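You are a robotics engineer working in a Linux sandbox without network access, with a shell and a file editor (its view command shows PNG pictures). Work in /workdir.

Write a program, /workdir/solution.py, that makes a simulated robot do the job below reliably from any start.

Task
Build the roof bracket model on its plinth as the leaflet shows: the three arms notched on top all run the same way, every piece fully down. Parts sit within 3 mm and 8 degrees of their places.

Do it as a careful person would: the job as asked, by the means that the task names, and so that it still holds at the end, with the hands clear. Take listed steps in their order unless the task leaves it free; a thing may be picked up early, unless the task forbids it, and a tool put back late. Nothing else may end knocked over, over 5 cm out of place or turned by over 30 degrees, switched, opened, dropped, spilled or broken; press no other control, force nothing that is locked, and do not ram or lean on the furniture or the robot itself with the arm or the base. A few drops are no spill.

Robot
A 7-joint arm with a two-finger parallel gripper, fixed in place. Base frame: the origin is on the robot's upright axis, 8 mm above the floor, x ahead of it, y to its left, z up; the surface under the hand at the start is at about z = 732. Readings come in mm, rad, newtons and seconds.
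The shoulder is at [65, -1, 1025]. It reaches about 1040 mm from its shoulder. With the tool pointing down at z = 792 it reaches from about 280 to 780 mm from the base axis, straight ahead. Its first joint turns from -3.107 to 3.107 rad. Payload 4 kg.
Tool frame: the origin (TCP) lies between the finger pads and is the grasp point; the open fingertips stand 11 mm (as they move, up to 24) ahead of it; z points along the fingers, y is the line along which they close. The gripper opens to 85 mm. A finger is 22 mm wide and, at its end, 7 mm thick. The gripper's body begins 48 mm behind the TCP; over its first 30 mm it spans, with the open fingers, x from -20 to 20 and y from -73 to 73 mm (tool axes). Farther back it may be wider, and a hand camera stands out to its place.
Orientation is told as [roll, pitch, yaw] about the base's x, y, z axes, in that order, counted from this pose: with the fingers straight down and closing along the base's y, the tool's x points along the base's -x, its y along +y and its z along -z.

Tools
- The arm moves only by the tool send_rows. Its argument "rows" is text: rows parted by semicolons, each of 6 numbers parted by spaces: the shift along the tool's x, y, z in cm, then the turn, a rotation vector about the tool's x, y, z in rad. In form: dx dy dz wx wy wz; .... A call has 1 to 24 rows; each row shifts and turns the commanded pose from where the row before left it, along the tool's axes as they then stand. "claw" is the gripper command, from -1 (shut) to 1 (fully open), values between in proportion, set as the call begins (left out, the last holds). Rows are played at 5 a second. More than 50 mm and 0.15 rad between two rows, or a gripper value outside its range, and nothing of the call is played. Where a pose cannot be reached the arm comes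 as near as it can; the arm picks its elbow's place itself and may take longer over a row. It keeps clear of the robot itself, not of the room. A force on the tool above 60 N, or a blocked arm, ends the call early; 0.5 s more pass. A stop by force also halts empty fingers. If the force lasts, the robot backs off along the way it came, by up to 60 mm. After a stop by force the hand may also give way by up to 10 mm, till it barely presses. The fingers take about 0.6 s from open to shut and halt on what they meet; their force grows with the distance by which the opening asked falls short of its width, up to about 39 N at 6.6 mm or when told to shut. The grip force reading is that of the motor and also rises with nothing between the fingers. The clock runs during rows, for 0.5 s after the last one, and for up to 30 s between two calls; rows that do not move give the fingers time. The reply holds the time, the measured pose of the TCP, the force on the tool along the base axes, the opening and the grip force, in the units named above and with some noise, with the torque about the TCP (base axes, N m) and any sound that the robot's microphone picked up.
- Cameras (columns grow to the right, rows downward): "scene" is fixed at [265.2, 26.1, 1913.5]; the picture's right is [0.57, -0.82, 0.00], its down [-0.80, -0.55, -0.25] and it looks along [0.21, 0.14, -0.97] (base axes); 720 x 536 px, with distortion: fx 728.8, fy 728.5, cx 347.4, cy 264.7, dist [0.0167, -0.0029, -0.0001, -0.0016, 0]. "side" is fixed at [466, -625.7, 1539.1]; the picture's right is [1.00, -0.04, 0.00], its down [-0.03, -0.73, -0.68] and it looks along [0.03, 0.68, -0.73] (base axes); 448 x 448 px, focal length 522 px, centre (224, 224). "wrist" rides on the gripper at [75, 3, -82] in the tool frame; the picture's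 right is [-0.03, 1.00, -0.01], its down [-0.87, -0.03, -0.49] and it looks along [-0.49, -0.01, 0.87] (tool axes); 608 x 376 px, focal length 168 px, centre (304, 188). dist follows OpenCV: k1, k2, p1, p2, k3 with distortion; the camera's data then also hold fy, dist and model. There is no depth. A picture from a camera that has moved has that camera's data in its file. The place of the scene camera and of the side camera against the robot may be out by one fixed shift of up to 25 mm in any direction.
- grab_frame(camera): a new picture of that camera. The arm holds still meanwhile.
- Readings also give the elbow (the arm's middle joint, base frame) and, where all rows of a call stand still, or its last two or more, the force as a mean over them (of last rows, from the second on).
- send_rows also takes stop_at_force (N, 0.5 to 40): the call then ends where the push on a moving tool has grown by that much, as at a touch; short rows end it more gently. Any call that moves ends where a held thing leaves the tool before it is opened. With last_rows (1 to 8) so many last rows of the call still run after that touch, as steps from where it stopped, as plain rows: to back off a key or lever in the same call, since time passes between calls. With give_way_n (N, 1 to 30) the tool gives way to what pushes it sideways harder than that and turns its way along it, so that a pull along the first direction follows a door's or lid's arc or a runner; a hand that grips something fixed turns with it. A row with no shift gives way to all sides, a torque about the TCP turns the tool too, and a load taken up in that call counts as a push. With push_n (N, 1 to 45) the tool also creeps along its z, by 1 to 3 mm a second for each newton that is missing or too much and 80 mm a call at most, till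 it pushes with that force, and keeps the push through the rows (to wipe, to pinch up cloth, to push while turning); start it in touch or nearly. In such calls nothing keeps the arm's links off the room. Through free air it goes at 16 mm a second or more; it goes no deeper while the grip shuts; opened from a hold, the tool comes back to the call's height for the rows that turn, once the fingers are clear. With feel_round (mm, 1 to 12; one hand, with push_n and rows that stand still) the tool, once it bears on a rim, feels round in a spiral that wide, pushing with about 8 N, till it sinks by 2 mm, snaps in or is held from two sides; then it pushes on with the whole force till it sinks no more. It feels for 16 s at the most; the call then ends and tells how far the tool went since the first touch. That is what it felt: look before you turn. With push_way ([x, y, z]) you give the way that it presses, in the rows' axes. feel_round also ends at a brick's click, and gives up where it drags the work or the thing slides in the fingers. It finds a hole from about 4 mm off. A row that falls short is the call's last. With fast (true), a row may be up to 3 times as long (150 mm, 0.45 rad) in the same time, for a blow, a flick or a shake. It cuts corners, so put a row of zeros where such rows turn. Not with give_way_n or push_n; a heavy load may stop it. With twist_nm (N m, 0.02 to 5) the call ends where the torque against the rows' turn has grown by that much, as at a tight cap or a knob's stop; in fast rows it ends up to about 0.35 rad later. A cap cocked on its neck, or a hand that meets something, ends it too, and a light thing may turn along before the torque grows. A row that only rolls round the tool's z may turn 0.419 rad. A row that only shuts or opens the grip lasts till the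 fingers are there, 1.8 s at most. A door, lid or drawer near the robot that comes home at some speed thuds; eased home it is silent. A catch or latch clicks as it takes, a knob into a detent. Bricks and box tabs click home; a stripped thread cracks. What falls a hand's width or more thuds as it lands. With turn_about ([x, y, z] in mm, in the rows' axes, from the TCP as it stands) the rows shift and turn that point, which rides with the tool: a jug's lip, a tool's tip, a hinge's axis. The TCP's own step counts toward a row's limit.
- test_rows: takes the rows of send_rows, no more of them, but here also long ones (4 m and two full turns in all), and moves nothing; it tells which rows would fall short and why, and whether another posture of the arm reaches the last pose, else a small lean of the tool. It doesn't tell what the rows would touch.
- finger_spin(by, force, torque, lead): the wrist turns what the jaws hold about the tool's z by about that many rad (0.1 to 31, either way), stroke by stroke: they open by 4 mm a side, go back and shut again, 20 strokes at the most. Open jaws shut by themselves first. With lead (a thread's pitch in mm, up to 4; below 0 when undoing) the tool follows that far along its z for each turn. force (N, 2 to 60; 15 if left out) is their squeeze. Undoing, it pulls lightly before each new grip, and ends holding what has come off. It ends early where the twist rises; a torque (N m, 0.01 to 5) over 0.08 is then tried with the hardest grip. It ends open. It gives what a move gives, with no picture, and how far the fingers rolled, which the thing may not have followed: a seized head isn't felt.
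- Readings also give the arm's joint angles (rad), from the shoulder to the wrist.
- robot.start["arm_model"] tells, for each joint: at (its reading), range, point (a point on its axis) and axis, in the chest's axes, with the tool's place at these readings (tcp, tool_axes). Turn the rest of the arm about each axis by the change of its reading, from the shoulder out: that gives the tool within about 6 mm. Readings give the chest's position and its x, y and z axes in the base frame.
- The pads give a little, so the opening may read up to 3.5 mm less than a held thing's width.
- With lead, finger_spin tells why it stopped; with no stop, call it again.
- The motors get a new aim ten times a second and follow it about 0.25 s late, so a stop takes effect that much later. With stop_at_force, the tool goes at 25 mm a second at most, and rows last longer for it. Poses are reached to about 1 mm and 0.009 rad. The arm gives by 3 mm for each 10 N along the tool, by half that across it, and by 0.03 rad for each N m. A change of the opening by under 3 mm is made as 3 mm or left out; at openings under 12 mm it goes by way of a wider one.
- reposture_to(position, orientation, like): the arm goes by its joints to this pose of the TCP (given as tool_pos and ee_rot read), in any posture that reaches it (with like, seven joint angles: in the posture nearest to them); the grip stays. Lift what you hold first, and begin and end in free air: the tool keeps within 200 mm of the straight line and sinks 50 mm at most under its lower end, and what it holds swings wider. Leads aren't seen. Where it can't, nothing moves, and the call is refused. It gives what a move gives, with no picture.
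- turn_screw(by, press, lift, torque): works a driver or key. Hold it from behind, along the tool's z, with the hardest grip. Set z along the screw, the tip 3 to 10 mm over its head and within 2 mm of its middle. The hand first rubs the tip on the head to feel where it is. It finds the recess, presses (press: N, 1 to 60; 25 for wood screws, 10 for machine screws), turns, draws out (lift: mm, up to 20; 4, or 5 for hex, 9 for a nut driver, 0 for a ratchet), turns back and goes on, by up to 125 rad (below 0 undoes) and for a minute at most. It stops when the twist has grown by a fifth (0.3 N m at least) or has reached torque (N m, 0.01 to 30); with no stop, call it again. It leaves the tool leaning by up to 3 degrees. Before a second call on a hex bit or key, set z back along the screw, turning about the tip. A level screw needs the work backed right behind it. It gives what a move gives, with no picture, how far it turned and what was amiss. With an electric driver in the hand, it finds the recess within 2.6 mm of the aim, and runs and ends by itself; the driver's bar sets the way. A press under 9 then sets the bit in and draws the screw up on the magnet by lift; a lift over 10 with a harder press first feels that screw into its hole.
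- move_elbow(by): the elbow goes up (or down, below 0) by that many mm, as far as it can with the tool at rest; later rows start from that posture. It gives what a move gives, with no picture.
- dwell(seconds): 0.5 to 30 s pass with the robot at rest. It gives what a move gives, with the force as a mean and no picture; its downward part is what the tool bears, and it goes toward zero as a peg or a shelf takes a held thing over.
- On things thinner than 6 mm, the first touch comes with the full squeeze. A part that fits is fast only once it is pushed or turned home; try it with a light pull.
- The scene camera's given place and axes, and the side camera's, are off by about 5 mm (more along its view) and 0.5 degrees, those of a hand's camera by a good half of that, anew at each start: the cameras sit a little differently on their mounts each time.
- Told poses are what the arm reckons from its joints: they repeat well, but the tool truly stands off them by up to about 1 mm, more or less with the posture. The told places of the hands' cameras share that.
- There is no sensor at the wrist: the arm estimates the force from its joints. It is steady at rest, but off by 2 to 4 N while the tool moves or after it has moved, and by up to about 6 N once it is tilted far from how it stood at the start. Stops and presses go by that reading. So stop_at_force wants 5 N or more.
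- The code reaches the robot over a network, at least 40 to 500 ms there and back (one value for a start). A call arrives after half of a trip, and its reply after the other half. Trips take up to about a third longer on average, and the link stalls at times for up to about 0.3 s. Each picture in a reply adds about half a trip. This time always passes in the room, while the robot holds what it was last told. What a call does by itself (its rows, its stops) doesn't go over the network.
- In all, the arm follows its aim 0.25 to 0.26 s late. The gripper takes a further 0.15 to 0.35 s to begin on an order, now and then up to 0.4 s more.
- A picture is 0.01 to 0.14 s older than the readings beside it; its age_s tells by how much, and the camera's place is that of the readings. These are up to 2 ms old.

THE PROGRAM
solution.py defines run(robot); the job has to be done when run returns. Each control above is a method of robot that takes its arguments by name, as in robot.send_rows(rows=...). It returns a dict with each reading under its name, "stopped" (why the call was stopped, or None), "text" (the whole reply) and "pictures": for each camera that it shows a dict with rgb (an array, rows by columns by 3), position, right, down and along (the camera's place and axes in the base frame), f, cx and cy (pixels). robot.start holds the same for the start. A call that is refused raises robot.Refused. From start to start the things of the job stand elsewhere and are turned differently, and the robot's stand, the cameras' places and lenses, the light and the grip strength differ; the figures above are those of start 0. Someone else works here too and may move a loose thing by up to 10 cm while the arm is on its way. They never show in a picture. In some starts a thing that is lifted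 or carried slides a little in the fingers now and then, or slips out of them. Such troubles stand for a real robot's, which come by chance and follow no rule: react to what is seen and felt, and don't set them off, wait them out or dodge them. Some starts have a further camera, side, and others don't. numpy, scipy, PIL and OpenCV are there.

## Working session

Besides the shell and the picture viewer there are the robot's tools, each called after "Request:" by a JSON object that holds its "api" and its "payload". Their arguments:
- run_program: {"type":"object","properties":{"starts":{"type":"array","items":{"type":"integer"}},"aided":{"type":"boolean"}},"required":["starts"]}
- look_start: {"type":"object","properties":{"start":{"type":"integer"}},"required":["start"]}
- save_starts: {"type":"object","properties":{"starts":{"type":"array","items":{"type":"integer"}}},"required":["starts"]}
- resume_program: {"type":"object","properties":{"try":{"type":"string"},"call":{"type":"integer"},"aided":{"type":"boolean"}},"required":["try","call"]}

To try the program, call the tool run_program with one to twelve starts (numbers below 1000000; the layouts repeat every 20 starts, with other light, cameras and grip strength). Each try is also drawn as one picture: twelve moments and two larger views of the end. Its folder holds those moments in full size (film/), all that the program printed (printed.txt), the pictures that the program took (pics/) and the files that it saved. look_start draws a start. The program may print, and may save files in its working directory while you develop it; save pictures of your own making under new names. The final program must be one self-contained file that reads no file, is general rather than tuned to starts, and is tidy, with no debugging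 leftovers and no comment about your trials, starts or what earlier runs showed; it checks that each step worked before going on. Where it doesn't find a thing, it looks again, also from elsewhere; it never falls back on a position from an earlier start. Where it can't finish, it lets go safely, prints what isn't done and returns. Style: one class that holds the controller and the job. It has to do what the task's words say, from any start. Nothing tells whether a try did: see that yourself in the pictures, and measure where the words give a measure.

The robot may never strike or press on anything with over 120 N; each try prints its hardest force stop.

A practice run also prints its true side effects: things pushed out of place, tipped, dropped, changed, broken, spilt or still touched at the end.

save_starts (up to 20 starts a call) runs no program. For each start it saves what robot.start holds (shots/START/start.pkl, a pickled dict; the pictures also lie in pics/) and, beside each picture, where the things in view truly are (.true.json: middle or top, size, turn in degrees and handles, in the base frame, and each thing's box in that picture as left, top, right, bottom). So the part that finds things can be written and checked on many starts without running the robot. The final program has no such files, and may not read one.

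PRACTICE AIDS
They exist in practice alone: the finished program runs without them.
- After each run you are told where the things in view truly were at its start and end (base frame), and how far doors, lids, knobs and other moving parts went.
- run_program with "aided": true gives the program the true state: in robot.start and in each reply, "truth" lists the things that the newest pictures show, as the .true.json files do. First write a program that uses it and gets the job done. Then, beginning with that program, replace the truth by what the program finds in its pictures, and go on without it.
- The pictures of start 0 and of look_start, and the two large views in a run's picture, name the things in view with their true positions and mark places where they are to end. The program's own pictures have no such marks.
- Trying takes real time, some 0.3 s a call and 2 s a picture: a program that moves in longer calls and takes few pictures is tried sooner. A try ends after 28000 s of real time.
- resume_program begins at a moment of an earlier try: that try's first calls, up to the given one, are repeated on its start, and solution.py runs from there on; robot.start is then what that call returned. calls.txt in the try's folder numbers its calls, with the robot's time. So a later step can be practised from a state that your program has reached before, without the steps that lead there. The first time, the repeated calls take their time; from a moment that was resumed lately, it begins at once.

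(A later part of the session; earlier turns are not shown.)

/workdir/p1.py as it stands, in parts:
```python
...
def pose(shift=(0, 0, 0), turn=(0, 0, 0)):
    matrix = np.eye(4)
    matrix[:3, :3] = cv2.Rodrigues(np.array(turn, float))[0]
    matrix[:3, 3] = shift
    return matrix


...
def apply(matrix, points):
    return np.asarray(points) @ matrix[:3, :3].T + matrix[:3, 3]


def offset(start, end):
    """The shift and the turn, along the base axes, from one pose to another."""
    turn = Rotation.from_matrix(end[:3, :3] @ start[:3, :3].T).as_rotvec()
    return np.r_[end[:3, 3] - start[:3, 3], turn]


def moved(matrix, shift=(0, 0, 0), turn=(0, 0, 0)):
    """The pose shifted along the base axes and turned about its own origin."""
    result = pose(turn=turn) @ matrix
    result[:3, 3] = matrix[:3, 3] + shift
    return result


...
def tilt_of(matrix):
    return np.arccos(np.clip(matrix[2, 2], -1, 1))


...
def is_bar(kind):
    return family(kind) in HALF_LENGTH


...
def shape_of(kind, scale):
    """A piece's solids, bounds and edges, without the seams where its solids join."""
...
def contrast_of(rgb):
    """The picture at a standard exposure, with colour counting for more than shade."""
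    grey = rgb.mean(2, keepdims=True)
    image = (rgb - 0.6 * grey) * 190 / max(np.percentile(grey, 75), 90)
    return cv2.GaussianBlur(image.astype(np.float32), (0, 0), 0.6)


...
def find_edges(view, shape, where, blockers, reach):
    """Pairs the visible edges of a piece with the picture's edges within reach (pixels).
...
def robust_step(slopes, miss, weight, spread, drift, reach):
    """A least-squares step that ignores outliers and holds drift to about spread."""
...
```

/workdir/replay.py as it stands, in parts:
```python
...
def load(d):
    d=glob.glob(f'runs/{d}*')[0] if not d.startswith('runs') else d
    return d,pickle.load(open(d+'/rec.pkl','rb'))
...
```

```bash
cd /workdir && sed -n 1000,1310p p2.py; cat hooks.py dev.py mk.sh
```

```text
                self.measure_bearers(place, views)
                self.move(self.tool_over(place, turn, high), step=12)
                if all(self.creep(self.tool_over(place, turn, self.depth(kind) + gap))
                       for gap in (14, 6)):
                    views.append(self.look())
                    if self.measure_held(views[-1]):
                        self.measure_bearers(place, views)
                        return choice
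                self.rise()
        raise RuntimeError(f"the {kind} can't be lined up as it is held")

    def depth(self, kind):
        """How far a piece sinks from where it first meets the model."""
        return self.scale * (14 if "upper" in kind else SINK[family(kind)])

    def tool_over(self, place, turn, height, pull=0.15):
        """The tool pose with the piece so high over its seat, pulled towards the leaflet's place."""
        seat = self.seat_pose(place, height)
        astray = offset(seat, self.plinth.pose @ place.pose)
        seat = moved(seat, np.clip(astray[:3], -pull, pull) * (1, 1, 0),
                     np.clip(astray[5], -pull / 60, pull / 60) * UP)
        return seat @ spin(turn) @ inv(self.held.grip)

    def feel_down(self, place, turn, height):
        """Lowers the held piece to a height, feeling to each side if it catches in the middle."""
        for ahead, aside in self.FEEL_SHIFTS:
            shift = apply(spin(yaw_of(self.tool)), (ahead, aside, 0))
            self.creep(moved(self.tool_over(place, turn, self.depth(place.kind) + 1), shift))
            if self.creep(moved(self.tool_over(place, turn, height), shift), 7, 1.2):
                return True
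            self.move(moved(self.aim, 2 * UP), step=1)
        return False

    def enter_blocks(self, place, turn, rim):
        """Dips an arm into its blocks' slots; they give way too easily for a stop by force."""
        if not self.settle(self.tool_over(place, turn, rim + 1.5), lever=80):
            return False
        free = self.push
        return (self.creep(self.tool_over(place, turn, rim - 4.5), 6, 1)
                and self.push < max(free, 0) + 2.8 + 0.4 * self.misses)

    def lower_home(self, place, turn):
        """Lowers the held piece onto its seat. False if it caught on the way.

        A push off the middle tips the model, so an arm is brought to just over its seat
        and a block halfway down its peg; their weight does the rest.
        """
        kind, rim = place.kind, self.scale * SINK[family(place.kind)]
        if not self.creep(self.tool_over(place, turn, self.depth(kind) + 3)):
            return False
        if kind == "block":
            return (self.settle(self.tool_over(place, turn, rim + 0.3))
                    and self.creep(self.tool_over(place, turn, rim / 2 + 0.8), 5))
        if family(kind) in ("long", "beam"):
            entered = (("lower" in kind or self.feel_down(place, turn, rim + 1))
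                       and self.enter_blocks(place, turn, rim))
        else:
            entered = self.feel_down(place, turn, rim - 4.5)
        if entered:
            height, force = (0.6, 5) if is_bar(kind) else (-4, 7)
            self.creep(self.tool_over(place, turn, height, pull=0.5), force, 1)
        return self.tool[2, 3] < self.tool_over(place, turn, 3)[2, 3]

    def put_on(self, places):
        """Lines the held piece up, lowers it home, lets go and checks how it sits."""
        held = self.held
        for _ in range(2):
            place, turn = self.line_up(places)
            if self.lower_home(place, turn):
                place.piece = Record(kind=held.kind, pose=self.seat_pose(place))
                self.let_go(held.width + 9)
                self.inspect(place)
                return
            self.misses += 1
            self.rise()
        raise RuntimeError(f"the {held.kind} does not go down")

    def askew_blocks(self):
        """The places whose blocks have turned on their pegs and still lie open."""
        return [place for place in self.places
                if place.kind == "block" and place.piece and not self.is_covered(place)
                and abs(offset(self.seat_pose(place), place.piece.pose)[5]) > place.play]

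    def square_block(self, place):
        """Turns a block along its arm by closing the fingers on it."""
        place.play += 0.008
        seat = self.seat_pose(place)
        astray = offset(seat, place.piece.pose)
        squared = Record(kind="block", pose=moved(seat, np.r_[astray[:2] / 2, 2]))
        points = self.surroundings(but=place.piece)
        if grip := next(self.free_grips(self.grips(squared, True), points), None):
            self.set_opening(grip.width + 9)
            self.travel(moved(grip.tool, 30 * UP))
            if self.creep(moved(grip.tool, 6 * UP)) and self.settle(grip.tool):
                self.set_opening(grip.width - 1)
            self.let_go(grip.width + 9)
            self.inspect(place)

    def is_covered(self, place):
        """Whether a later piece of the model rests on the one at a place."""
        skin = apply(place.pose, self.shape(place.kind).skin)
        return any(box_distance(apply(inv(other.pose), skin), self.shape(other.kind).low,
                                self.shape(other.kind).high) < 1
                   for other in self.places if other.piece and other.step > place.step)

    def is_seated(self, place, views):
        """Whether the pictures show a piece fully down in its place; None if they hardly show it."""
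        piece, shape = place.piece, self.shape(place.kind)
        sights = [(view, self.blockers(view, but=piece)) for view in views]
        fits = [fit_pose(sights, shape, piece.pose @ spin(turn), (1.5, 1.5, 0.4, 1e-4, 1e-4, 0.06))
                for turn in ((0, -0.2, 0.2) if place.kind == "block" else (0,))]
        level = max(fits, key=lambda fit: fit.score)
        if level.seen < 40:
            return None
        if max(self.own_colour(view, blockers, piece) for view, blockers in sights) < 0.4:
            return False
        free = fit_pose(sights, shape, level.pose, (3, 3, 3, 0.1, 0.1, 0.1))
        fit = free if free.support > level.support + 0.2 else level
        astray = apply(inv(self.plinth.pose @ place.pose) @ fit.pose, shape.corners) - shape.corners
        if fit.support < 0.48 or astray[:, 2].max() > 3.5 or norm(astray.mean(0)[:2]) > 4:
            return False
        piece.pose = level.pose
        return True

    def own_colour(self, view, blockers, piece):
        """How much of its colour a piece shows where nothing stands in front of it."""
        points, eye = apply(piece.pose, self.shape(piece.kind).core), view.camera[:3, 3]
        for faces, where in blockers + [(hand_shape(round(view.width)).faces, view.tool)]:
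            points = points[~shadowed(faces, apply(inv(where), points), apply(inv(where), eye))]
        pixels = project(view, points)
        pixels = pixels[in_picture(view, pixels)]
        if len(pixels) < 4:
            return 0.0
        alike = [RED, ORANGE] if COLOUR[piece.kind] in (RED, ORANGE) else [COLOUR[piece.kind]]
        return sample(colour_maps(view, self.tones)[alike].max(0), pixels[None]).mean()

    def inspect(self, place):
        """Checks a piece just put on; one that sits wrong counts as loose again."""
        views = [self.look()]
        if self.is_seated(place, views):
            return
        spot = self.middle(place.piece)
        views += self.look_round(spot, 2)
        if not self.is_seated(place, views):
            place.piece = None
            self.lose(place.kind, spot)
            raise RuntimeError(f"the {place.kind} does not sit in its place")

    def check_model(self):
        """Strikes off pieces that left their places, and counts those that fell into theirs."""
        top = max(self.middle(piece)[2] for piece in self.model())
        views = self.look_round(np.r_[self.plinth.pose[:2, 3], top], 3, 220)
        self.follow_plinth(views)
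        for place in reversed(self.places):
            if place.piece and not self.is_covered(place) and self.is_seated(place, views) is False:
                self.lose(place.kind, self.middle(place.piece))
                place.piece = None
        for place in self.next_places():
            if place.kind in self.unseen():
                place.piece = Record(kind=place.kind, pose=self.seat_pose(place))
                if not self.is_seated(place, views):
                    place.piece = None
        for view in views:
            self.update_table(view)

    def follow_plinth(self, views):
        """Finds the plinth anew, and with it the model, if it has been moved."""
        sights = [(view, self.blockers(view, but=self.plinth)) for view in views]
        shape, spread = self.shape("plinth"), (3, 3, 0.1, 1e-4, 1e-4, 0.05)
        fit = fit_pose(sights, shape, self.plinth.pose, spread)
        if fit.support < 0.5 and (found := self.find_plinth(views, [round(self.scale, 4)])):
            guess = moved(found.pose, (self.table - found.pose[2, 3]) * UP)
            fit = fit_pose(sights, shape, guess, spread)
        turn = yaw_of(fit.pose) - yaw_of(self.plinth.pose)
        now = fit.pose @ spin(wrap(turn, PI / 2) - turn)
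        if fit.support >= 0.5 and largest_shift(shape, self.plinth.pose, now) > 3:
            change = now @ inv(self.plinth.pose)
            for piece in self.model():
                piece.pose = change @ piece.pose

    def make_room(self):
        """Shifts one piece that the growing model would put out of the hand's way."""
        blocks = sorted((piece for piece in self.loose if piece.kind == "block"),
                        key=lambda piece: apart(piece.pose, self.plinth.pose))
        waiting = self.waiting()
        pairs = list(zip(blocks, [place for place in waiting if place.kind == "block"]))
        pairs += [(piece, place) for piece in self.loose for place in waiting
                  if is_bar(piece.kind) and place.kind == "upper " + family(piece.kind)]
        for piece, place in pairs:
            if place.step <= waiting[0].step + 1 or apart(piece.pose, self.plinth.pose) > 200:
                continue
            future = [other for other in self.planned(place.step) if other.place is not place]
            points = self.obstacles([self.plinth] + future)
            if next(self.free_grips(self.grips(piece, True), points), None) is None:
                self.shift_piece(piece)
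                return True
        return False

    def unseen(self):
        """The kinds of which fewer pieces are known than the model still needs."""
        needed = [place.kind for place in self.waiting()]
        known = [family(piece.kind) for piece in self.loose + [self.held] if piece]
        return [kind for kind in dict.fromkeys(needed)
                if known.count(family(kind)) < [family(each) for each in needed].count(family(kind))]

    def follow_hints(self):
        """Looks closely where a piece fell, then where something unexplained showed."""
        visited = []
        while self.hints and self.unseen() and len(visited) < 5:
            spot = self.hints.pop()
            if self.beyond_work([spot]) < 130 and all(norm(spot - other) > 30 for other in visited):
                visited.append(spot)
                spot = np.r_[spot[:2], max(spot[2], self.table + 20)]
                views = self.look_round(spot, 3, 190)
                for view in views:
                    self.update_table(view)
                found = [self.find_fallen(kind, spot, views) for kind in self.unseen()]
                if any(found):
                    self.loose.append(max(filter(None, found), key=lambda piece: piece.score))

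    def search(self):
        """Looks for the pieces that are not accounted for, in the end all over the table."""
        self.follow_hints()
        for radius, side in self.SWEEPS:
            if self.unseen():
                for view in self.sweep(radius, side):
                    self.update_table(view)
                    if not self.unseen():
                        break
                self.follow_hints()
        if self.unseen():
            raise RuntimeError(f"a {self.unseen()[0]} can't be found")

    def candidates(self, kind):
        """Loose pieces that are or may be of a kind, the likeliest and nearest to the model first."""
        pieces = [piece for piece in self.loose if piece.kind == kind
                  or family(piece.kind) == family(kind) and piece.range > self.CLOSE_RANGE]
        return sorted(pieces, key=lambda piece: (piece.kind != kind,
                                                 apart(piece.pose, self.plinth.pose)))

    def advance(self):
        """Does the next thing that the model needs."""
        places = self.next_places()
        kind, self.top_step = places[0].kind, max(self.top_step, places[0].step)
        if not self.unseen():
            self.hints = []
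        if self.shaken:
            self.shaken = False
            self.check_model()
        elif self.held:
            self.set_down()
        elif self.unseen():
            self.search()
        elif strays := [piece for piece in self.loose if not self.upright(piece)]:
            self.shift_piece(max(strays, key=lambda piece: self.middle(piece)[2]))
        elif askew := self.askew_blocks():
            self.square_block(askew[0])
        elif not self.candidates(kind):
            for piece in [piece for piece in self.loose if family(piece.kind) == family(kind)]:
                self.forget(piece)
        elif not self.make_room():
            piece = self.candidates(kind)[0]
            around = self.surroundings(but=piece)
            grip = self.building_grip(piece, places, around, self.obstacles(self.model()))
            if piece.kind != kind or (grip is None and piece.range > self.CLOSE_RANGE):
                self.update_table(self.look_at(self.middle(piece)))
                piece.range = self.CLOSE_RANGE
            elif grip is None:
                self.shift_piece(piece)
            elif self.pick(piece, grip):
                self.put_on(places)

    def build(self):
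        """Works on until the model is whole or a long row of attempts has brought nothing."""
        most = idle = 0
        while self.waiting() and idle < 30:
            try:
                self.advance()
            except (RuntimeError, self.robot.Refused) as trouble:
                self.shaken, self.misses = True, self.misses + 1
                print(f"Setback: {trouble}.")
            idle += 1
            if len(self.model()) > most:
                most, idle, self.misses = len(self.model()), 0, 0

    def withdraw(self):
        """Puts down what the hand still holds and takes it up and away from the model."""
        if self.held:
            self.set_down()
        bearing, radius, height, roll, *_ = self.to_polar(self.aim)
        height = max(height, self.table + 340)
        self.travel(self.into_reach(self.from_polar(bearing, min(radius, 450), height, roll)))

    def run(self):
        for stage in (self.survey, self.build, self.withdraw):
            try:
                stage()
            except (RuntimeError, self.robot.Refused) as trouble:
                print(f"Stopped: {trouble}.")
        if self.places and not self.waiting():
            print("The model is built.")
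        else:
            missing = ", ".join(place.kind for place in self.waiting())
            print(f"Not built: {missing or 'the whole model'}.")


def run(robot):
    Builder(robot).run()
for n in 'square_block survey pick put_on set_down shift_piece search look_at check_model line_up'.split():
    if hasattr(Builder, n): trace(n)
@after('calibrate')
def _(b, views, *a):
    yield
    log('cal', len(views), pv(b.plinth.pose), 'scale', round(b.scale, 4), 'fix', dv(np.eye(4), b.camera_fix), vs_truth(b, b.plinth))
@after('survey')
def _(b):
    yield
    for p in b.loose: log(' ', short(p), 'sup', p.support, 'rng', round(p.range), vs_truth(b, p))
@after('pick')
def _(b, piece, grip):
    r = yield
    if r: log('picked w', b.width, 'exp', grip.width, 'grip', dv(grip.grip, b.held.grip), 'q3', b.joints[2])
    else: log('not picked')
@after('measure_held')
def _(b, view):
    g = b.held.grip.copy()
    r = yield
    log('held' if r else 'SLID', dv(g, b.held.grip), vs_truth(b, Record(kind=b.held.kind, pose=view.tool @ b.held.grip)))
@after('measure_bearers')
def _(b, place, views):
    old = [p.pose.copy() for p in b.bearers(place)]
    yield
    log('bearers', *[dv(o, p.pose) for o, p in zip(old, b.bearers(place))])
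@after('settle')
def _(b, goal, *a, **k):
    r = yield
    log('settled', r, len(b.lags), dv(goal, b.tool))
@after('let_go')
def _(b, *a):
    h = b.held and Record(kind=b.held.kind, pose=b.tool @ b.held.grip)
    if h: log('at release', dv(b.plinth.pose, h.pose), vs_truth(b, h))
    yield
@after('inspect')
def _(b, place):
    yield
    if place.piece: log('inspected', dv(b.plinth.pose @ place.pose, place.piece.pose), 'nominal z', place.pose[2, 3], vs_truth(b, place.piece))
@after('find_fallen')
def _(b, kind, spot, views):
    r = yield
    log('fallen', kind, spot, r and (short(r), round(r.support, 2), vs_truth(b, r)))
@after('lower_home')
def _(b, place, turn):
    n = len(DEV.calls)
    r = yield
    k = sum(1 for c in DEV.calls[n:] if not isinstance(c[2], str) and c[2].get('stopped')) - (r and place.kind in ('cap', 'column'))
    if k > 0: log('CATCH ' * k, place.kind)
    log('home', r, place.kind, 'push', b.push)
@after('enter_blocks')
def _(b, place, turn, rim):
    r = yield
    log('entered' if r else 'EARS', place.kind, 'push', b.push, dv(b.tool_over(place, turn, rim - 4.5), b.tool))


# ================= development harness (not part of the final program)
import pickle, copy, sys, time, traceback
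LOG = open(globals().get('LOGNAME', 'log.txt'), 'w')
DEV = Record(calls=[], looks=[], t=0, truth={}, depth=0, b=None)
def log(*a):
    print(f'[{len(DEV.calls)} {DEV.t:.0f}s]' + ' ' * DEV.depth, *[np.round(x, 2).tolist() if isinstance(x, (np.ndarray, float)) else x for x in a], file=LOG, flush=True)
def pv(M):
    return f"({M[0,3]:.1f},{M[1,3]:.1f},{M[2,3]:.1f} y{np.degrees(yaw_of(M)):.1f} t{np.degrees(tilt_of(M)):.1f})"
def dv(A, B):
    o = offset(np.eye(4), inv(A) @ B)
    return "[%.2f %.2f %.2f | %.2f %.2f %.2f]" % (*o[:3], *np.degrees(o[3:]))
def strip(r):
    r = dict(r)
    r['pictures'] = {k: {a: b for a, b in v.items() if a != 'rgb'} for k, v in (r.get('pictures') or {}).items()}
    return r
class Proxy:
    def __init__(s, robot):
        s.robot, s.start, s.Refused = robot, robot.start, robot.Refused
    def __getattr__(s, name):
        def call(**kw):
            try:
                r = getattr(s.robot, name)(**kw)
            except s.Refused as e:
                DEV.calls.append((name, kw, str(e))); log('REFUSED', name, e); raise
            DEV.calls.append((name, kw, strip(r))); DEV.t = r.get('t', DEV.t)
            if r.get('truth'): DEV.truth = r['truth']
            if r.get('stopped'): log('STOP', r['stopped'][:70], r.get('tool_pos'), r.get('wrist_force'))
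            for line in r.get('text', '').split('\n'):
                if 'sound' in line or 'heard' in line: log('SOUND', line)
            return r
        return call
def short(x):
    if isinstance(x, Record):
        return getattr(x, 'kind', 'rec') + (pv(x.pose) if hasattr(x, 'pose') else pv(x.tool) if hasattr(x, 'tool') else '')
    if isinstance(x, np.ndarray): return pv(x) if x.shape == (4, 4) else str(np.round(x, 1)) if x.size < 8 else 'arr'
    if isinstance(x, list): return f'list{len(x)}'
    return str(x)[:40]
def trace(name):
    f = getattr(Builder, name)
    def g(s, *a, **k):
        log(name, *[short(x) for x in a]); DEV.depth += 1
        try: return f(s, *a, **k)
        except RuntimeError as e:
            log('!!', name, e); raise
        finally: DEV.depth -= 1
    setattr(Builder, name, g)
def vs_truth(b, p):
    if not DEV.truth: return ''
    m = b.middle(p); t = min(DEV.truth, key=lambda t: norm(t['centre'] - m))
    if norm(t['centre'] - m) > 25: return 'T?'
    return f"T[{t['name'][:11]} {np.round(m - t['centre'], 1).tolist()} y{np.degrees(wrap(yaw_of(p.pose) - np.radians(t['yaw']), PI / 2)):.1f} t{t['tilt']}]"
def after(name):
    def deco(h):
        if not hasattr(Builder, name): return
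        f = getattr(Builder, name)
        def g(s, *a, **k):
            gen = h(s, *a, **k); next(gen)
            r = f(s, *a, **k)
            try: gen.send(r)
            except StopIteration: pass
            return r
        setattr(Builder, name, g)
    return deco
def state(b):
    cp = lambda p: dict(kind=p.kind, pose=p.pose.copy())
    return dict(loose=[cp(p) for p in b.loose], model=[cp(p) for p in b.model()], scale=b.scale, table=b.table, fix=b.camera_fix.copy(), colour=copy.copy(b.tones),
                held=b.held and dict(kind=b.held.kind, grip=b.held.grip.copy()), leaflet=b.leaflet)
@after('look')
def _(b):
    if DEV.looks: DEV.looks[-1]['after'] = state(b)
    v = yield
    v.call = len(DEV.calls)
    who = [f.name for f in traceback.extract_stack() if hasattr(Builder, f.name)][-2:]
    DEV.looks.append(dict(call=v.call, who=who, told=v.told, tool=v.tool, width=v.width, focal=v.focal, centre=v.centre, before=state(b), truth=DEV.truth))
exec(HOOKS)
def run(robot):
    b = DEV.b = Builder(Proxy(robot)); t0 = time.process_time()
    try:
        b.run()
    except Exception:
        log(traceback.format_exc()); print(traceback.format_exc()[-300:])
    finally:
        if DEV.looks: DEV.looks[-1]['after'] = state(b)
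        log('END cpu', time.process_time() - t0, 'looks', len(DEV.looks))
        pickle.dump(dict(start=strip(robot.start), calls=DEV.calls, looks=DEV.looks), open(globals().get('RECNAME', 'rec.pkl'), 'wb'))
#!/bin/sh
# builds solution.py; "final" leaves out the harness
cd /workdir
if [ "$1" = final ]; then cat p1.py p2.py > solution.py; else
{ cat p1.py p2.py; echo; echo "HOOKS = r'''"; cat hooks.py $1; echo "'''"; cat dev.py; } > solution.py; fi
python3 -m py_compile solution.py
```

```bash
cd /workdir && cat t2.py t7.py t10.py t9.py; cat ov.py; ls runs | tr '\n' ' '; df -h /workdir | tail -1
```

```text
# offline: state before a look -> Builder
from ov import *
exec(open('p2.py').read())
def at(run,call,when='before'):
    d,rec=load(run);L=min(rec['looks'],key=lambda L:abs(L['call']-call));S=L[when]
    if S['leaflet'] is None or L['who'][0]=='survey' or L['who'][1]=='survey':S=dict(next(x for x in rec['looks'] if x['before']['loose'])['before'],loose=[])
    b=Builder(Fake(d,rec));b.scale,b.table,b.camera_fix,b.tones,b.leaflet=S['scale'],S['table'],S['fix'],S['colour'],S['leaflet']
    if isinstance(b.tones,np.ndarray):b.tones=Record(table=b.tones,stone=np.float32([.9,1,1.1]))
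    b.plinth=Record(**S['model'][0]);b.plan_places()
    for p in S['model'][1:]:
        min((q for q in b.places if q.kind==p['kind']),key=lambda q:norm((b.plinth.pose@q.pose-p['pose'])[:3,3])).piece=Record(**p)
    b.loose=[Record(**p,range=400,view=None,support=0) for p in S['loose']]
    b.held=S['held'] and Record(**S['held'],width=L['width']);b.tool=b.aim=L['tool'];b.width=L['width'];b.mount=inv(L['tool'])@L['told']
    b.half_view=L['centre'][1]/L['focal'];X=b.obstacles(b.model()+b.loose);b.work_area=ConvexHull(X[X[:,2]<b.table+10,:2]).equations
    return b,mkview(d,L,S['fix']),L
# tracking of held pieces over recorded runs
from t2 import *
import glob,pickle,os
def cases():
    if os.path.exists('/tmp/held.pkl'):return pickle.load(open('/tmp/held.pkl','rb'))
    out=[]
    for run in sorted(sum([glob.glob(f'runs/{p}*') for p in ('016','020')],[])):
        run=run[5:];d,rec=load(run)
        for L in rec['looks']:
            H=L['before']['held']
            if not H:n=0;continue
            v=mkview(d,L,L['before']['fix']);T=v.tool;v.camera=inv(v.tool)@v.camera;v.tool=pose();sc=round(L['before']['scale'],4);sh=shape_of(H['kind'],sc)
            if n==0:G=H['grip']
            n+=1
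            if tilt_of(T@G)>.3 or n>5:continue
            c=apply(T@G,sh.middle);t=min(L['truth'],key=lambda t:norm(t['centre']-c));ok=norm(t['centre']-c)<25 and H['kind']!='upper beam'
            v.contrast=v.rgb=None
            out.append(Record(run=run,call=L['call'],kind=H['kind'],sc=sc,v=v,G=G,dz=(t['centre']-c)[2] if ok else 0,tilt=t['tilt'] if ok else 0,n=n,b=np.degrees(tilt_of(T@G))))
    pickle.dump(out,open('/tmp/held.pkl','wb'));return out
def full(c):
    rgb=img('runs/'+c.run,c.call);return Record(**vars(c.v)|dict(rgb=rgb,contrast=contrast_of(rgb)))
def fit2(v,shape,guess,spread,lw,reaches=(4,3,2,1.5,1.5)):
    centre=inv(guess)@pose((0,0,18));start=now=guess@centre
    for reach in reaches:
        e=find_edges(v,shape,now@inv(centre),[],reach)
        sl=np.c_[e.slopes,np.cross(e.spots-now[:3,3],e.slopes)];side=(e.slopes[:,1]/norm(e.slopes,axis=1))**2
        st=robust_step(sl,e.miss,e.weight*(1-side*(1-lw)),np.array(spread),offset(start,now),reach);now=moved(now,st[:3],st[3:])
    return now@inv(centre)
if __name__=='__main__':
    C=cases();print(len(C))
    for name,sp,lw,re in (('firm',(2,.5,.5,.003,.01,.005),1,(4,3,2,1.5,1.5)),('B',(1,.5,1.5,.003,.015,.005),.1,(4,3,2,2)),('C',(1,.5,1,.003,.01,.005),.3,(4,3,3,2.5))):
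        R={};S=[]
        for c in C:
            sh=shape_of(c.kind,c.sc);P=fit2(full(c),sh,c.G,sp,lw,re);m=pose(sh.middle);o=offset(np.eye(4),inv(c.G@m)@P@m)
            if abs(c.dz)>1.6 or abs(c.tilt-c.b)>1.6:S.append(f"{c.kind[:9]} {c.dz:.1f}/{c.tilt}:{o[2]:.1f}/{np.degrees(o[4]):.1f}") if c.n in(2,4) else 0
            else:R.setdefault(c.kind,[]).append((o[0],o[2],np.degrees(o[4])))
        print(name)
        for k,r in R.items():r=np.array(r);print(f"  {k:12}{len(r):4} mean",r.mean(0).round(1),'sd',r.std(0).round(1),'max',abs(r).max(0).round(1))
        print('  ',' | '.join(S))
from t7 import *
for c in cases():
    sh=shape_of(c.kind,c.sc);v=full(c);tw=.05 if c.kind=='column' else .005
    f=fit_pose([(v,[])],sh,c.G,(1,.5,1.5,.003,.015,tw),(4,3,2,2),(1,.1,1))
    if c.n==1:s0=f.support
    if f.support<(s0 if c.n>1 else .75)-.1:
        b,v0,L=at(c.run,c.call);ev=b.evidence_for(v0,c.kind);area=abs(ev[silhouette(v,sh.solids,c.G)]).sum()+1
        cov=lambda f:ev[silhouette(v,sh.solids,f.pose)].sum()/area
        out=''
        for g in (fit_pose([(v,[])],sh,c.G,(5,.5,5,.003,.2,tw),(6,4,3,2,1.5,1.5)),search_pose([(v,[])],[ev],sh,c.G,(25,.6,25,.006,.6,2*tw))):
            m=pose(sh.middle);o=offset(np.eye(4),inv(c.G@m)@g.pose@m)
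            if g.support+cov(g)-f.support-cov(f)>.1:out+=f" | {g.support-f.support:.2f} {cov(g)-cov(f):.2f} x{o[0]:.1f} z{o[2]:.1f} p{np.degrees(o[4]):.1f}"
        if out:print(c.run[1:3]+c.run[9:],c.call,c.kind,f"T {c.dz:.1f}/{c.tilt} {s0:.2f}>{f.support:.2f}",out)
# real slides from truth
from ov import *
import glob
Z=np.diag([-1.0,1,-1,1])
def toolof(r):return pose(r['tool_pos'],Rotation.from_euler('xyz',r['ee_rot']).as_rotvec())@Z
for run in sorted(sum([glob.glob(f'runs/{p}*') for p in sys.argv[1:]],[])):
    run=run[5:];d,rec=load(run);ref=None
    for i,(n,k,r) in enumerate(rec['calls'],1):
        if isinstance(r,str) or 'tool_pos' not in r or not r.get('truth'):continue
        T=toolof(r);t=min(r['truth'],key=lambda t:norm(t['centre']-apply(T,(0,0,22)))-25*('roof' in t['name'] or 'arm' in t['name']));p=apply(inv(T),t['centre'])
        if 'claw' in k:
            ref=(p,t['name'],T,t['tilt']) if r['grasp_force']>8 and r['grip_width']>15 and abs(p[1])<3 and norm(p)<70 else None;last=p;lt=0;continue
        if ref and r['grip_width']>15 and t['name']==ref[1] and abs(p[1])<3:
            tilt=np.degrees(tilt_of(T@inv(ref[2])));dt=abs(t['tilt']-tilt) if ref[3]<2 else 0
            if norm((p-last)[::2])>1.7 or abs(dt-lt)>1.4:
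                print(run,i,t['name'][:12],'p',ref[0].round(0),'d',(p-ref[0]).round(1),'tilt',t['tilt'],'hand',round(tilt,1),'STOP' if r['stopped'] else '',r['grip_width'],r['grasp_force'],len(k['rows'].split(';')));last=p;lt=dt
# python3 ov.py RUN cols scale [crop=..] [before|raw] calls... : overlays of the program's beliefs -> v/a.png
import sys
from replay import *
exec(open('p1.py').read())
def mkview(d,L,fix):
    rgb=img(d,L['call']);image=rgb.astype(np.float32)
    return Record(rgb=rgb,contrast=contrast_of(rgb),focal=L['focal'],centre=L['centre'],told=L['told'],camera=L['told']@fix,tool=L['tool'],width=L['width'],call=L['call'])
def draw(v,items,scale,sc,crop=None,raw=False):
    im=cv2.resize(v.rgb[...,::-1],None,fx=sc,fy=sc,interpolation=cv2.INTER_CUBIC)
    for i,(k,P,c) in enumerate([] if raw else items):
        e=find_edges(v,shape_of(k,round(scale,4)),P,[(shape_of(k2,round(scale,4)).faces,P2) for j,(k2,P2,_) in enumerate(items) if j!=i],1)
        if e:
            u=((project(v,e.spots)+.5)*sc-.5).round().astype(int);im[u[:,1],u[:,0]]=c
    if crop:im=im[int(crop[1]*sc):int(crop[3]*sc),int(crop[0]*sc):int(crop[2]*sc)]
    return im.copy()
def sheet(ims,cols,out='a'):
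    while len(ims)%cols:ims.append(ims[0]*0)
    cv2.imwrite(f'v/{out}.png',np.vstack([np.hstack(ims[i:i+cols]) for i in range(0,len(ims),cols)]))
if __name__=='__main__':
    d,rec=load(sys.argv[1]);cols,sc=int(sys.argv[2]),float(sys.argv[3]);a=sys.argv[4:];crop=None;when='after';raw=False
    if a[0].startswith('crop='):crop=[int(x) for x in a.pop(0)[5:].split(',')]
    if a[0]=='before':when=a.pop(0)
    if a[0]=='raw':raw=a.pop(0)
    ims=[]
    for c in map(int,a):
        L=min(rec['looks'],key=lambda L:abs(L['call']-c));S=L[when];v=mkview(d,L,S['fix'])
        items=[(p['kind'],p['pose'],(255,255,0)) for p in S['loose']]+[(p['kind'],p['pose'],(0,255,255)) for p in S['model']]
        H=L['before']['held'] and (S['held'] or L['before']['held'])
        if H:items.append((H['kind'],v.tool@H['grip'],(255,0,255)))
        im=draw(v,items,S['scale'],sc,crop,raw);cv2.putText(im,f"{L['call']} {L['who'][-1]}",(3,14),0,.5,(255,255,255),1);ims.append(im)
    sheet(ims,cols)
002_start0 003_start3 004_start3 005_start3 006_start3 007_start3 008_start11 008_start2 009_start0 009_start12 009_start14 009_start16 009_start4 009_start9 010_start0 011_start0 012_start0 013_start0 014_start0 015_start1 015_start2 015_start3 015_start4 016_start1 016_start2 016_start4 017_start10 017_start11 017_start3 017_start5 017_start6 017_start7 017_start8 017_start9 020_start10 020_start11 020_start3 020_start5 020_start6 020_start7 020_start8 020_start9 021_start10 021_start12 021_start13 021_start14 021_start3 021_start8 022_start10 022_start3 022_start8 023_start12 023_start13 023_start14 023_start15 023_start16 023_start17 023_start18 023_start19 s00_start0 s00_start1 s00_start10 s00_start11 s00_start12 s00_start13 s00_start14 s00_start15 s00_start16 s00_start17 s00_start18 s00_start19 s00_start2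 s00_start3 s00_start4 s00_start5 s00_start6 s00_start7 s00_start8 s00_start9 s01_start0 s01_start1 s01_start2 s01_start3 /dev/vda        252G  5.1G   77G   7% /
```

```bash
cd /workdir && grep -n "held\|SLID\|home\|EARS\|entered\|pick \|slipped\|STOP" runs/023_start16/log.txt | sed -n 28,75p | cut -c1-170
```

```text
76:[161 268s]  held [0.01 0.04 0.42 | 0.00 -0.30 0.01] T[small beari [-0.2, -0.4, -0.7] y0.3 t0]
80:[163 274s]   held [0.07 -0.00 0.33 | 0.00 0.26 0.00] T[small beari [0.2, -0.3, 0.0] y0.1 t0]
81:[165 275s]   held [-0.02 -0.00 0.03 | -0.00 0.16 -0.00] T[small beari [-0.3, -0.0, 0.3] y0.1 t0]
83:[169 281s]   held [0.04 0.00 0.15 | -0.00 -0.10 -0.01] T[small beari [-0.6, -0.6, 0.5] y-0.4 t0]
86:[178 297s]  home True block push 0.5
89:[182 301s] pick block(472.8,120.2,731.2 y93.0 t0.0) block(472.8,120.2,761.6 y-87.0 t180.0)
90:[193 320s]  held [1.77 0.06 -0.74 | -0.00 0.02 0.01] T[small beari [-0.0, 0.5, -1.2] y-0.3 t0]
94:[195 325s]   held [-0.46 -0.05 0.80 | -0.00 -0.18 0.01] T[small beari [-0.1, -0.9, -0.3] y-0.3 t0]
95:[197 327s]   held [-0.46 -0.04 0.80 | -0.00 -0.18 0.01] T[small beari [0.1, -0.0, 0.3] y-0.3 t0]
97:[201 333s]   held [-0.05 -0.00 0.05 | -0.00 0.09 0.00] T[small beari [-0.2, -0.2, 0.3] y0.2 t0]
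100:[210 349s]  STOP stopped in row 4: the force on the tool changed by as much as was aske [462.7, 234.4, 911.2] [1.6, -0.3, 0.3]
102:[210 349s]  home False block push 0.3
104:[214 354s]   held [-0.05 0.00 0.05 | -0.00 -0.07 -0.00] T[small beari [-0.2, -0.3, -0.0] y-0.3 t0]
105:[216 356s]   held [-0.02 -0.00 0.04 | 0.00 -0.01 0.00] T[small beari [0.4, -0.3, 0.5] y-0.3 t0]
107:[220 361s]   held [-0.02 -0.00 0.04 | 0.00 0.01 -0.00] T[small beari [0.4, -0.6, -0.1] y0.2 t0]
110:[231 381s]  home True block push -2.8
113:[235 384s] pick block(553.4,23.5,731.2 y13.5 t0.0) block(553.4,23.5,761.5 y13.5 t180.0)
115:[238 389s] pick block(755.2,209.4,731.0 y163.9 t0.0) block(753.0,210.0,762.4 y-16.1 t172.0)
116:[249 408s]  held [1.49 0.05 -0.11 | -0.00 0.18 0.03] T[small beari [-0.7, -0.3, -1.4] y-0.1 t0]
120:[251 412s]   held [-0.33 -0.04 0.42 | -0.00 -0.16 -0.01] T[small beari [-0.6, -0.2, -0.8] y-0.3 t0]
121:[253 414s]   held [-0.33 0.04 0.42 | 0.00 -0.16 0.01] T[small beari [0.5, 0.0, -0.6] y-0.3 t0]
123:[257 420s]   held [-0.14 -0.04 0.21 | -0.00 -0.05 -0.01] T[small beari [0.0, -0.3, -0.4] y-0.2 t0]
126:[260 425s]  home True block push -2.0
129:[264 428s] pick block(217.1,399.6,731.1 y11.0 t0.0) block(217.1,399.6,761.5 y11.0 t180.0)
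130:[275 447s]  held [-0.40 -0.05 0.47 | 0.00 0.22 0.02] T[small beari [-0.4, -0.2, 0.0] y0.2 t0]
134:[277 453s]   held [0.48 0.08 0.38 | -0.00 0.33 0.00] T[small beari [-0.1, 0.2, -0.5] y0.4 t0]
135:[279 455s]   held [0.18 0.01 -0.30 | -0.00 -0.24 -0.00] T[small beari [-0.4, 0.7, -0.5] y0.4 t0]
137:[283 461s]   held [0.15 0.03 0.34 | -0.00 0.14 -0.00] T[small beari [-0.2, 0.6, 0.5] y-0.1 t0]
140:[290 473s]  home True block push 0.1
143:[294 477s] pick lower long(764.9,51.2,731.1 y73.3 t0.1) lower long(772.9,77.8,772.1 y73.3 t180.0)
144:[305 495s]  held [-0.16 -0.01 1.18 | 0.00 0.27 -0.15] T[lower long  [0.7, 0.3, 0.6] y0.3 t0]
148:[307 500s]   held [-0.05 -0.01 -0.04 | 0.00 0.01 0.04] T[lower long  [0.3, -0.5, 0.5] y-0.2 t0]
149:[309 502s]   held [-0.05 -0.01 -0.01 | 0.00 0.01 -0.01] T[lower long  [-0.3, -0.4, 0.0] y-0.2 t0]
151:[313 508s]   held [-0.02 -0.02 0.00 | -0.00 0.04 0.01] T[lower long  [0.1, 0.3, 0.4] y-0.2 t0]
154:[316 514s]  entered lower long push -0.8 [0.01 0.07 0.45 | 0.23 -0.06 0.06]
155:[317 516s]  home True lower long push 2.0
158:[321 519s] pick upper long(470.1,469.8,730.9 y58.8 t0.0) upper long(484.5,493.5,771.9 y58.8 t180.0)
159:[332 537s]  held [-0.28 -0.05 -0.05 | 0.00 0.13 -0.11] T[upper long  [-0.3, -0.4, -0.6] y-0.2 t0]
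163:[334 543s]   held [0.03 0.01 -0.00 | 0.00 -0.05 0.01] T[upper long  [0.0, -0.1, -1.4] y0.4 t0]
164:[336 546s]   held [-0.03 -0.01 0.00 | 0.00 0.05 -0.01] T[upper long  [-0.2, -0.7, -1.4] y0.4 t0]
166:[340 552s]   held [-0.08 -0.00 0.00 | 0.00 -0.05 0.01] T[upper long  [-0.8, 0.0, 2.4] y-0.6 t4]
169:[345 562s]  entered upper long push 5.1 [-0.14 -0.19 -2.38 | 0.23 -0.35 0.04]
170:[346 564s]  STOP stopped in row 5: the force on the tool changed by as much as was aske [520.9, 240.6, 936.5] [1.4, 0.8, 0.0]
172:[346 564s]  home False upper long push 0.0
174:[350 569s]   held [0.08 0.00 -0.00 | -0.00 0.01 0.01] T[upper long  [-0.3, -0.4, -7.1] y-0.1 t12]
175:[352 572s]   held [0.02 0.00 -0.00 | -0.00 0.02 0.02] T[upper long  [-0.0, -0.1, -7.1] y-0.1 t12]
177:[356 578s]   held [0.01 -0.00 -0.00 | 0.00 0.02 0.02] T[upper long  [-0.6, -0.4, -6.9] y0.4 t12]
180:[361 586s]  STOP stopped in row 7: the force on the tool changed by as much as was aske [521.0, 240.4, 942.8] [0.9, 0.6, 0.2]
```

```bash
cd /workdir && python3 ov.py 023_start16 4 3.2 crop=255,30,355,330 332 336 340 356
```

```text
(no output)
```

View /workdir/v/a.png

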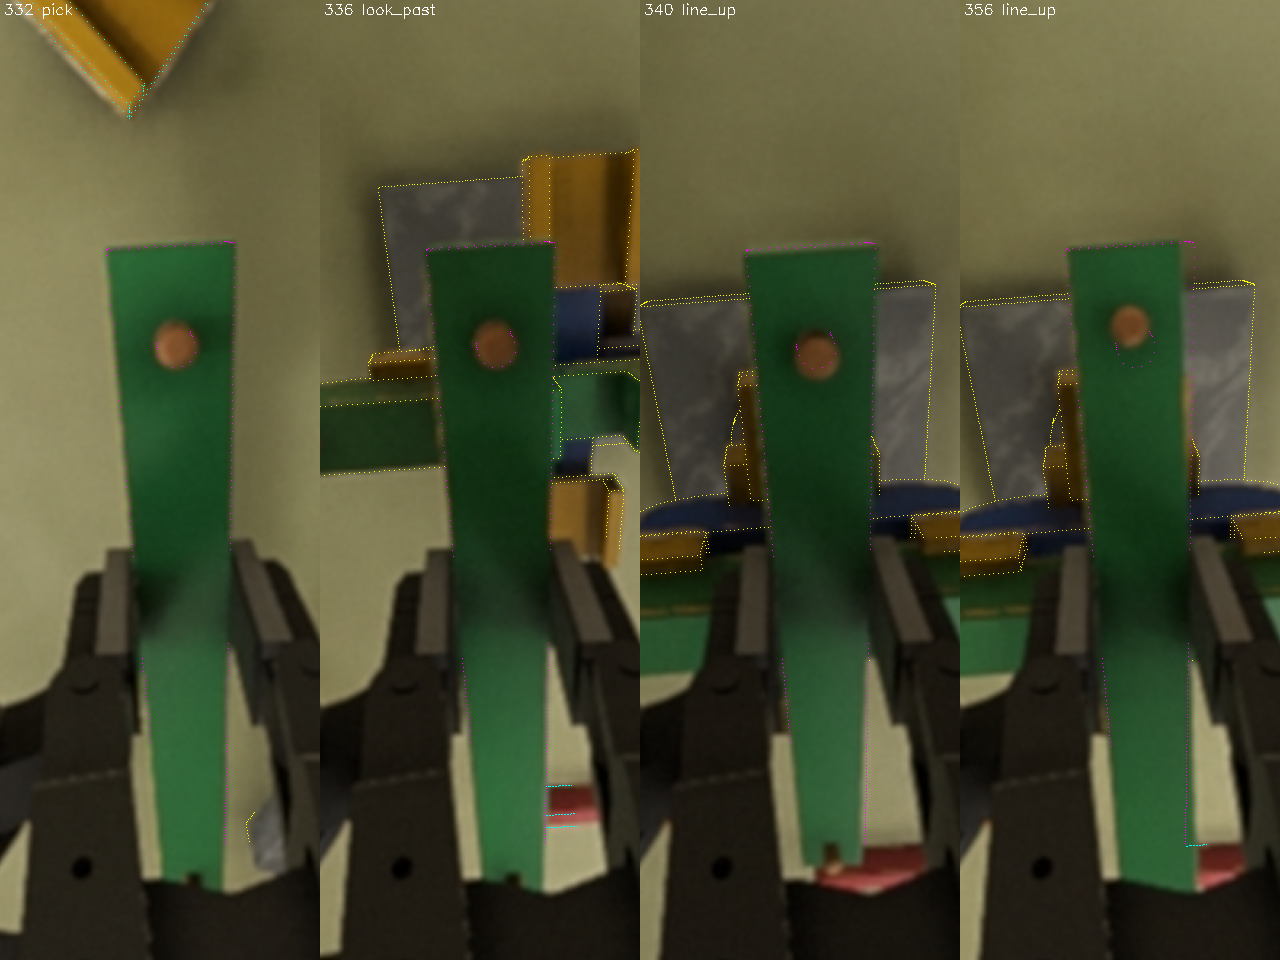

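```bash
cd /workdir && cat > t12.py <<'E'
# pitch estimators for held bars on recorded runs
from t2 import *
import glob,pickle,os
def cases():
    if os.path.exists('/tmp/held2.pkl'):return pickle.load(open('/tmp/held2.pkl','rb'))
    out=[];k=0
    for run in sorted(sum([glob.glob(f'runs/{p}*') for p in ('016','020','022','023')],[])):
        run=run[5:];d,rec=load(run)
        for L in rec['looks']:
            H=L['before']['held']
            if not H:n=0;continue
            v=Record(focal=L['focal'],centre=L['centre'],width=L['width'],camera=inv(L['tool'])@L['told']@L['before']['fix'],tool=pose());T=L['tool'];sc=round(L['before']['scale'],4);sh=shape_of(H['kind'],sc)
            if n==0:G=H['grip'];k+=1
            n+=1
            if tilt_of(T@G)>.3 or L['who'][-1] not in('pick','look_past','line_up'):continue
            c=apply(T@G,sh.middle);t=min(L['truth'],key=lambda t:norm(t['centre']-c));ok=norm(t['centre']-c)<25 and H['kind']!='upper beam'
            out.append(Record(run=run,call=L['call'],kind=H['kind'],sc=sc,v=v,G=G,k=k,dz=(t['centre']-c)[2] if ok else 0,tilt=t['tilt'] if ok else 0,n=n,b=np.degrees(tilt_of(T@G)) if ok else 0))
    pickle.dump(out,open('/tmp/held2.pkl','wb'));return out
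def full(c,gamma=1):
    rgb=img('runs/'+c.run,c.call);g=rgb if gamma==1 else 128*(rgb/128.)**gamma
    return Record(**vars(c.v),rgb=rgb,contrast=contrast_of(g))
def fit3(v,shape,guess,spread,lw,reaches,bias):
    start=now=pose((0,0,0));centre=inv(guess);b=0
    for reach in reaches:
        P=now@inv(centre);e=find_edges(v,shape,P,[],reach)
        f=e.slopes/norm(e.slopes,axis=1,keepdims=True);side=f[:,1]**2
        outw=np.sign(f[:,1]*e.spots[:,1])*(side>.8)*(abs(e.spots[:,1])>8)
        sl=np.c_[e.slopes,np.cross(e.spots-now[:3,3],e.slopes),outw]
        st=robust_step(sl,e.miss,e.weight*(1-abs(outw)*(1-lw)),np.r_[spread,bias],np.r_[offset(start,now),0],reach);now=moved(now,st[:3],st[3:6])
    return offset(start,now),st[6]
if __name__=='__main__':
    C=[c for c in cases() if is_bar(c.kind)];print(len(C))
    slid={c.k for c in C if abs(c.dz)>1.9 or abs(c.tilt-c.b)>1.6}|{c.k for c in C if c.run=='023_start16' and 700<c.call<725}
    for name,gamma,sp,lw,bias in (('A',1,(1.5,.5,1.5,.003,.07,.005),1,.01),('B',1,(1.5,.5,1.5,.003,.07,.005),1,.4),('C',2.2,(1.5,.5,1.5,.003,.07,.005),1,.4),('D',1,(1.5,.5,1.5,.003,.07,.005),.3,.4)):
        R={};S={}
        for c in C:
            o,b=fit3(full(c,gamma),shape_of(c.kind,c.sc),c.G,sp,lw,(5,4,3,2,2),bias);r=np.array([o[0],o[2],np.degrees(o[4]),b])
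            if c.n==1:r0=r
            if c.k in slid:S.setdefault((c.run[1:3]+c.run[9:],c.kind,c.k),[]).append(f"{c.tilt}:{r[2]:.1f}")
            else:R.setdefault(c.kind,[]).append(np.r_[r,(r-r0)[2]])
        print(name)
        for k,r in R.items():r=np.array(r);print(f"  {k:12}{len(r):4} mean",r.mean(0).round(1),'sd',r.std(0).round(2),'max',abs(r).max(0).round(1))
        print('  ',' | '.join(f"{k[0]} {k[1][6:]} "+' '.join(s) for k,s in S.items() if 'upper' in k[1]))
E
python3 t12.py
```

```text
553
A
  lower short   74 mean [-0.3 -0.2  0.   0.   0.1] sd [0.49 0.41 0.27 0.   0.26] max [1.6 1.1 0.6 0.  1.1]
  upper short   94 mean [ 0.  -0.   0.  -0.  -0.1] sd [0.83 0.4  0.4  0.   0.26] max [2.6 1.6 1.5 0.  0.9]
  upper long    71 mean [-0.2 -0.2 -0.3 -0.  -0. ] sd [0.62 0.53 0.77 0.   0.76] max [1.8 1.2 3.9 0.  3.2]
  lower beam    76 mean [-0.3 -0.2  0.3  0.   0.2] sd [0.47 0.46 0.58 0.   0.57] max [1.3 1.7 1.8 0.  2.9]
  upper beam   103 mean [-0.2 -0.5 -0.   0.   0.1] sd [0.84 0.65 1.24 0.   1.27] max [2.7 2.  4.9 0.  4.8]
  lower long    78 mean [-0.2 -0.2 -0.   0.  -0. ] sd [0.47 0.42 0.46 0.   0.39] max [1.6 1.2 1.1 0.  1.3]
   2011 long 0:-0.9 0:-0.2 0:-0.2 0:-0.2 | 203 short 0:-0.6 0:-0.2 0:-0.4 1:0.2 | 207 long 0:-0.1 4:2.9 4:2.8 2:-2.3 0:-2.6 0:-2.8 0:-3.0 | 2312 short 0:0.4 0:0.4 0:0.2 0:0.2 | 2316 long 0:0.3 0:0.1 0:-0.0 4:2.7 12:-9.9 12:-9.9 12:-10.3 | 2316 beam 0:-0.5 0:0.3 0:1.1 0:4.0 0:0.9 0:1.8 0:0.1 | 2317 long 0:0.3 0:0.2 0:0.2 4:-3.3 4:-3.4 4:-3.4 4:-3.4
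B
  lower short   74 mean [-0.3 -0.1 -0.1  0.1  0. ] sd [0.49 0.44 0.28 0.11 0.32] max [1.6 1.2 1.1 0.3 1.3]
  upper short   94 mean [ 0.  -0.1  0.1 -0.  -0. ] sd [0.85 0.38 0.24 0.11 0.29] max [2.7 1.  1.  0.3 1.3]
  upper long    71 mean [-0.2 -0.1 -0.3  0.  -0.1] sd [0.59 0.24 0.82 0.1  0.8 ] max [1.7 0.8 4.1 0.3 3.5]
  lower beam    76 mean [-0.2 -0.1  0.2  0.1  0.1] sd [0.48 0.43 0.58 0.12 0.55] max [1.4 1.2 2.1 0.4 2.6]
  upper beam   103 mean [-0.1 -0.3  0.   0.   0.1] sd [0.84 0.45 1.23 0.11 1.26] max [2.8 2.1 4.8 0.3 4.8]
  lower long    78 mean [-0.4  0.1 -0.1  0.1 -0.1] sd [0.58 0.66 0.54 0.13 0.44] max [1.8 1.7 1.4 0.4 1.3]
   2011 long 0:-1.0 0:-0.2 0:-0.2 0:-0.2 | 203 short 0:-0.7 0:0.4 0:0.2 1:0.3 | 207 long 0:0.0 4:2.9 4:2.9 2:-2.2 0:-2.5 0:-2.6 0:-3.0 | 2312 short 0:0.2 0:0.3 0:0.1 0:-0.1 | 2316 long 0:0.2 0:-0.0 0:-0.2 4:2.9 12:-9.9 12:-9.9 12:-10.4 | 2316 beam 0:-0.5 0:0.3 0:1.1 0:4.0 0:1.1 0:1.7 0:0.0 | 2317 long 0:-0.0 0:-0.3 0:-0.2 4:-3.6 4:-3.7 4:-3.6 4:-3.7
C
  lower short   74 mean [-0.2 -0.2 -0.1  0.1 -0. ] sd [0.54 0.42 0.34 0.08 0.31] max [1.5 1.2 1.3 0.3 1.1]
  upper short   94 mean [ 0.1 -0.2  0.   0.1 -0.1] sd [0.88 0.41 0.2  0.08 0.21] max [3.4 1.1 0.6 0.3 0.7]
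  upper long    71 mean [-0.1 -0.1 -0.2  0.1 -0.3] sd [0.53 0.24 0.53 0.07 0.5 ] max [1.8 0.8 2.7 0.3 2.5]
  lower beam    76 mean [-0.3 -0.2  0.5  0.1  0.3] sd [0.46 0.44 0.61 0.09 0.72] max [1.3 1.1 2.2 0.3 3.2]
  upper beam   103 mean [-0.1 -0.5  0.1  0.1  0.2] sd [0.85 0.43 1.21 0.1  1.28] max [2.9 1.7 5.  0.5 5.1]
  lower long    78 mean [-0.2 -0.1  0.1  0.1  0.1] sd [0.51 0.55 0.35 0.09 0.36] max [1.8 1.7 0.9 0.4 1.1]
   2011 long 0:-0.9 0:-0.4 0:-0.3 0:-0.3 | 203 short 0:0.1 0:0.0 0:0.1 1:0.1 | 207 long 0:0.2 4:2.6 4:2.6 2:-2.4 0:-2.5 0:-2.1 0:-3.1 | 2312 short 0:0.1 0:0.1 0:0.1 0:-0.0 | 2316 long 0:-0.0 0:-0.0 0:-0.3 4:3.7 12:-8.9 12:-10.4 12:-10.3 | 2316 beam 0:0.0 0:1.2 0:1.2 0:3.6 0:1.8 0:1.8 0:0.1 | 2317 long 0:0.1 0:-0.1 0:0.0 4:-3.6 4:-3.6 4:-3.5 4:-3.6
D
  lower short   74 mean [-0.2 -0.1 -0.2  0.1  0.1] sd [0.52 0.45 0.32 0.09 0.38] max [1.6 1.3 1.1 0.2 1.2]
  upper short   94 mean [ 0.1 -0.2  0.1 -0.   0. ] sd [0.86 0.4  0.25 0.1  0.27] max [2.8 1.1 1.  0.2 1.3]
  upper long    71 mean [-0.2 -0.1 -0.3  0.   0.1] sd [0.45 0.24 0.9  0.09 0.81] max [1.2 0.8 2.7 0.2 3.5]
  lower beam    76 mean [-0.2 -0.1  0.1  0.1  0. ] sd [0.48 0.43 0.54 0.1  0.57] max [1.4 1.2 1.9 0.3 2.7]
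  upper beam   103 mean [-0.1 -0.2 -0.   0.   0.1] sd [0.8  0.32 1.12 0.09 1.15] max [2.7 1.1 4.6 0.3 4.5]
  lower long    78 mean [-0.3  0.2 -0.4  0.1  0.2] sd [0.54 0.73 0.66 0.11 0.79] max [1.6 1.9 2.  0.3 2.3]
   2011 long 0:-1.6 0:-0.1 0:-0.1 0:-0.2 | 203 short 0:-0.5 0:0.3 0:0.2 1:0.3 | 207 long 0:-0.7 4:3.2 4:2.7 2:-2.1 0:-2.0 0:-2.9 0:-2.8 | 2312 short 0:0.1 0:0.2 0:0.1 0:-0.3 | 2316 long 0:-0.1 0:0.4 0:-0.3 4:2.0 12:-8.3 12:-3.6 12:-7.7 | 2316 beam 0:-0.4 0:0.2 0:1.0 0:3.6 0:0.6 0:1.2 0:0.5 | 2317 long 0:-0.3 0:-0.4 0:-0.3 4:-3.5 4:-3.5 4:-3.5 4:-3.5
```

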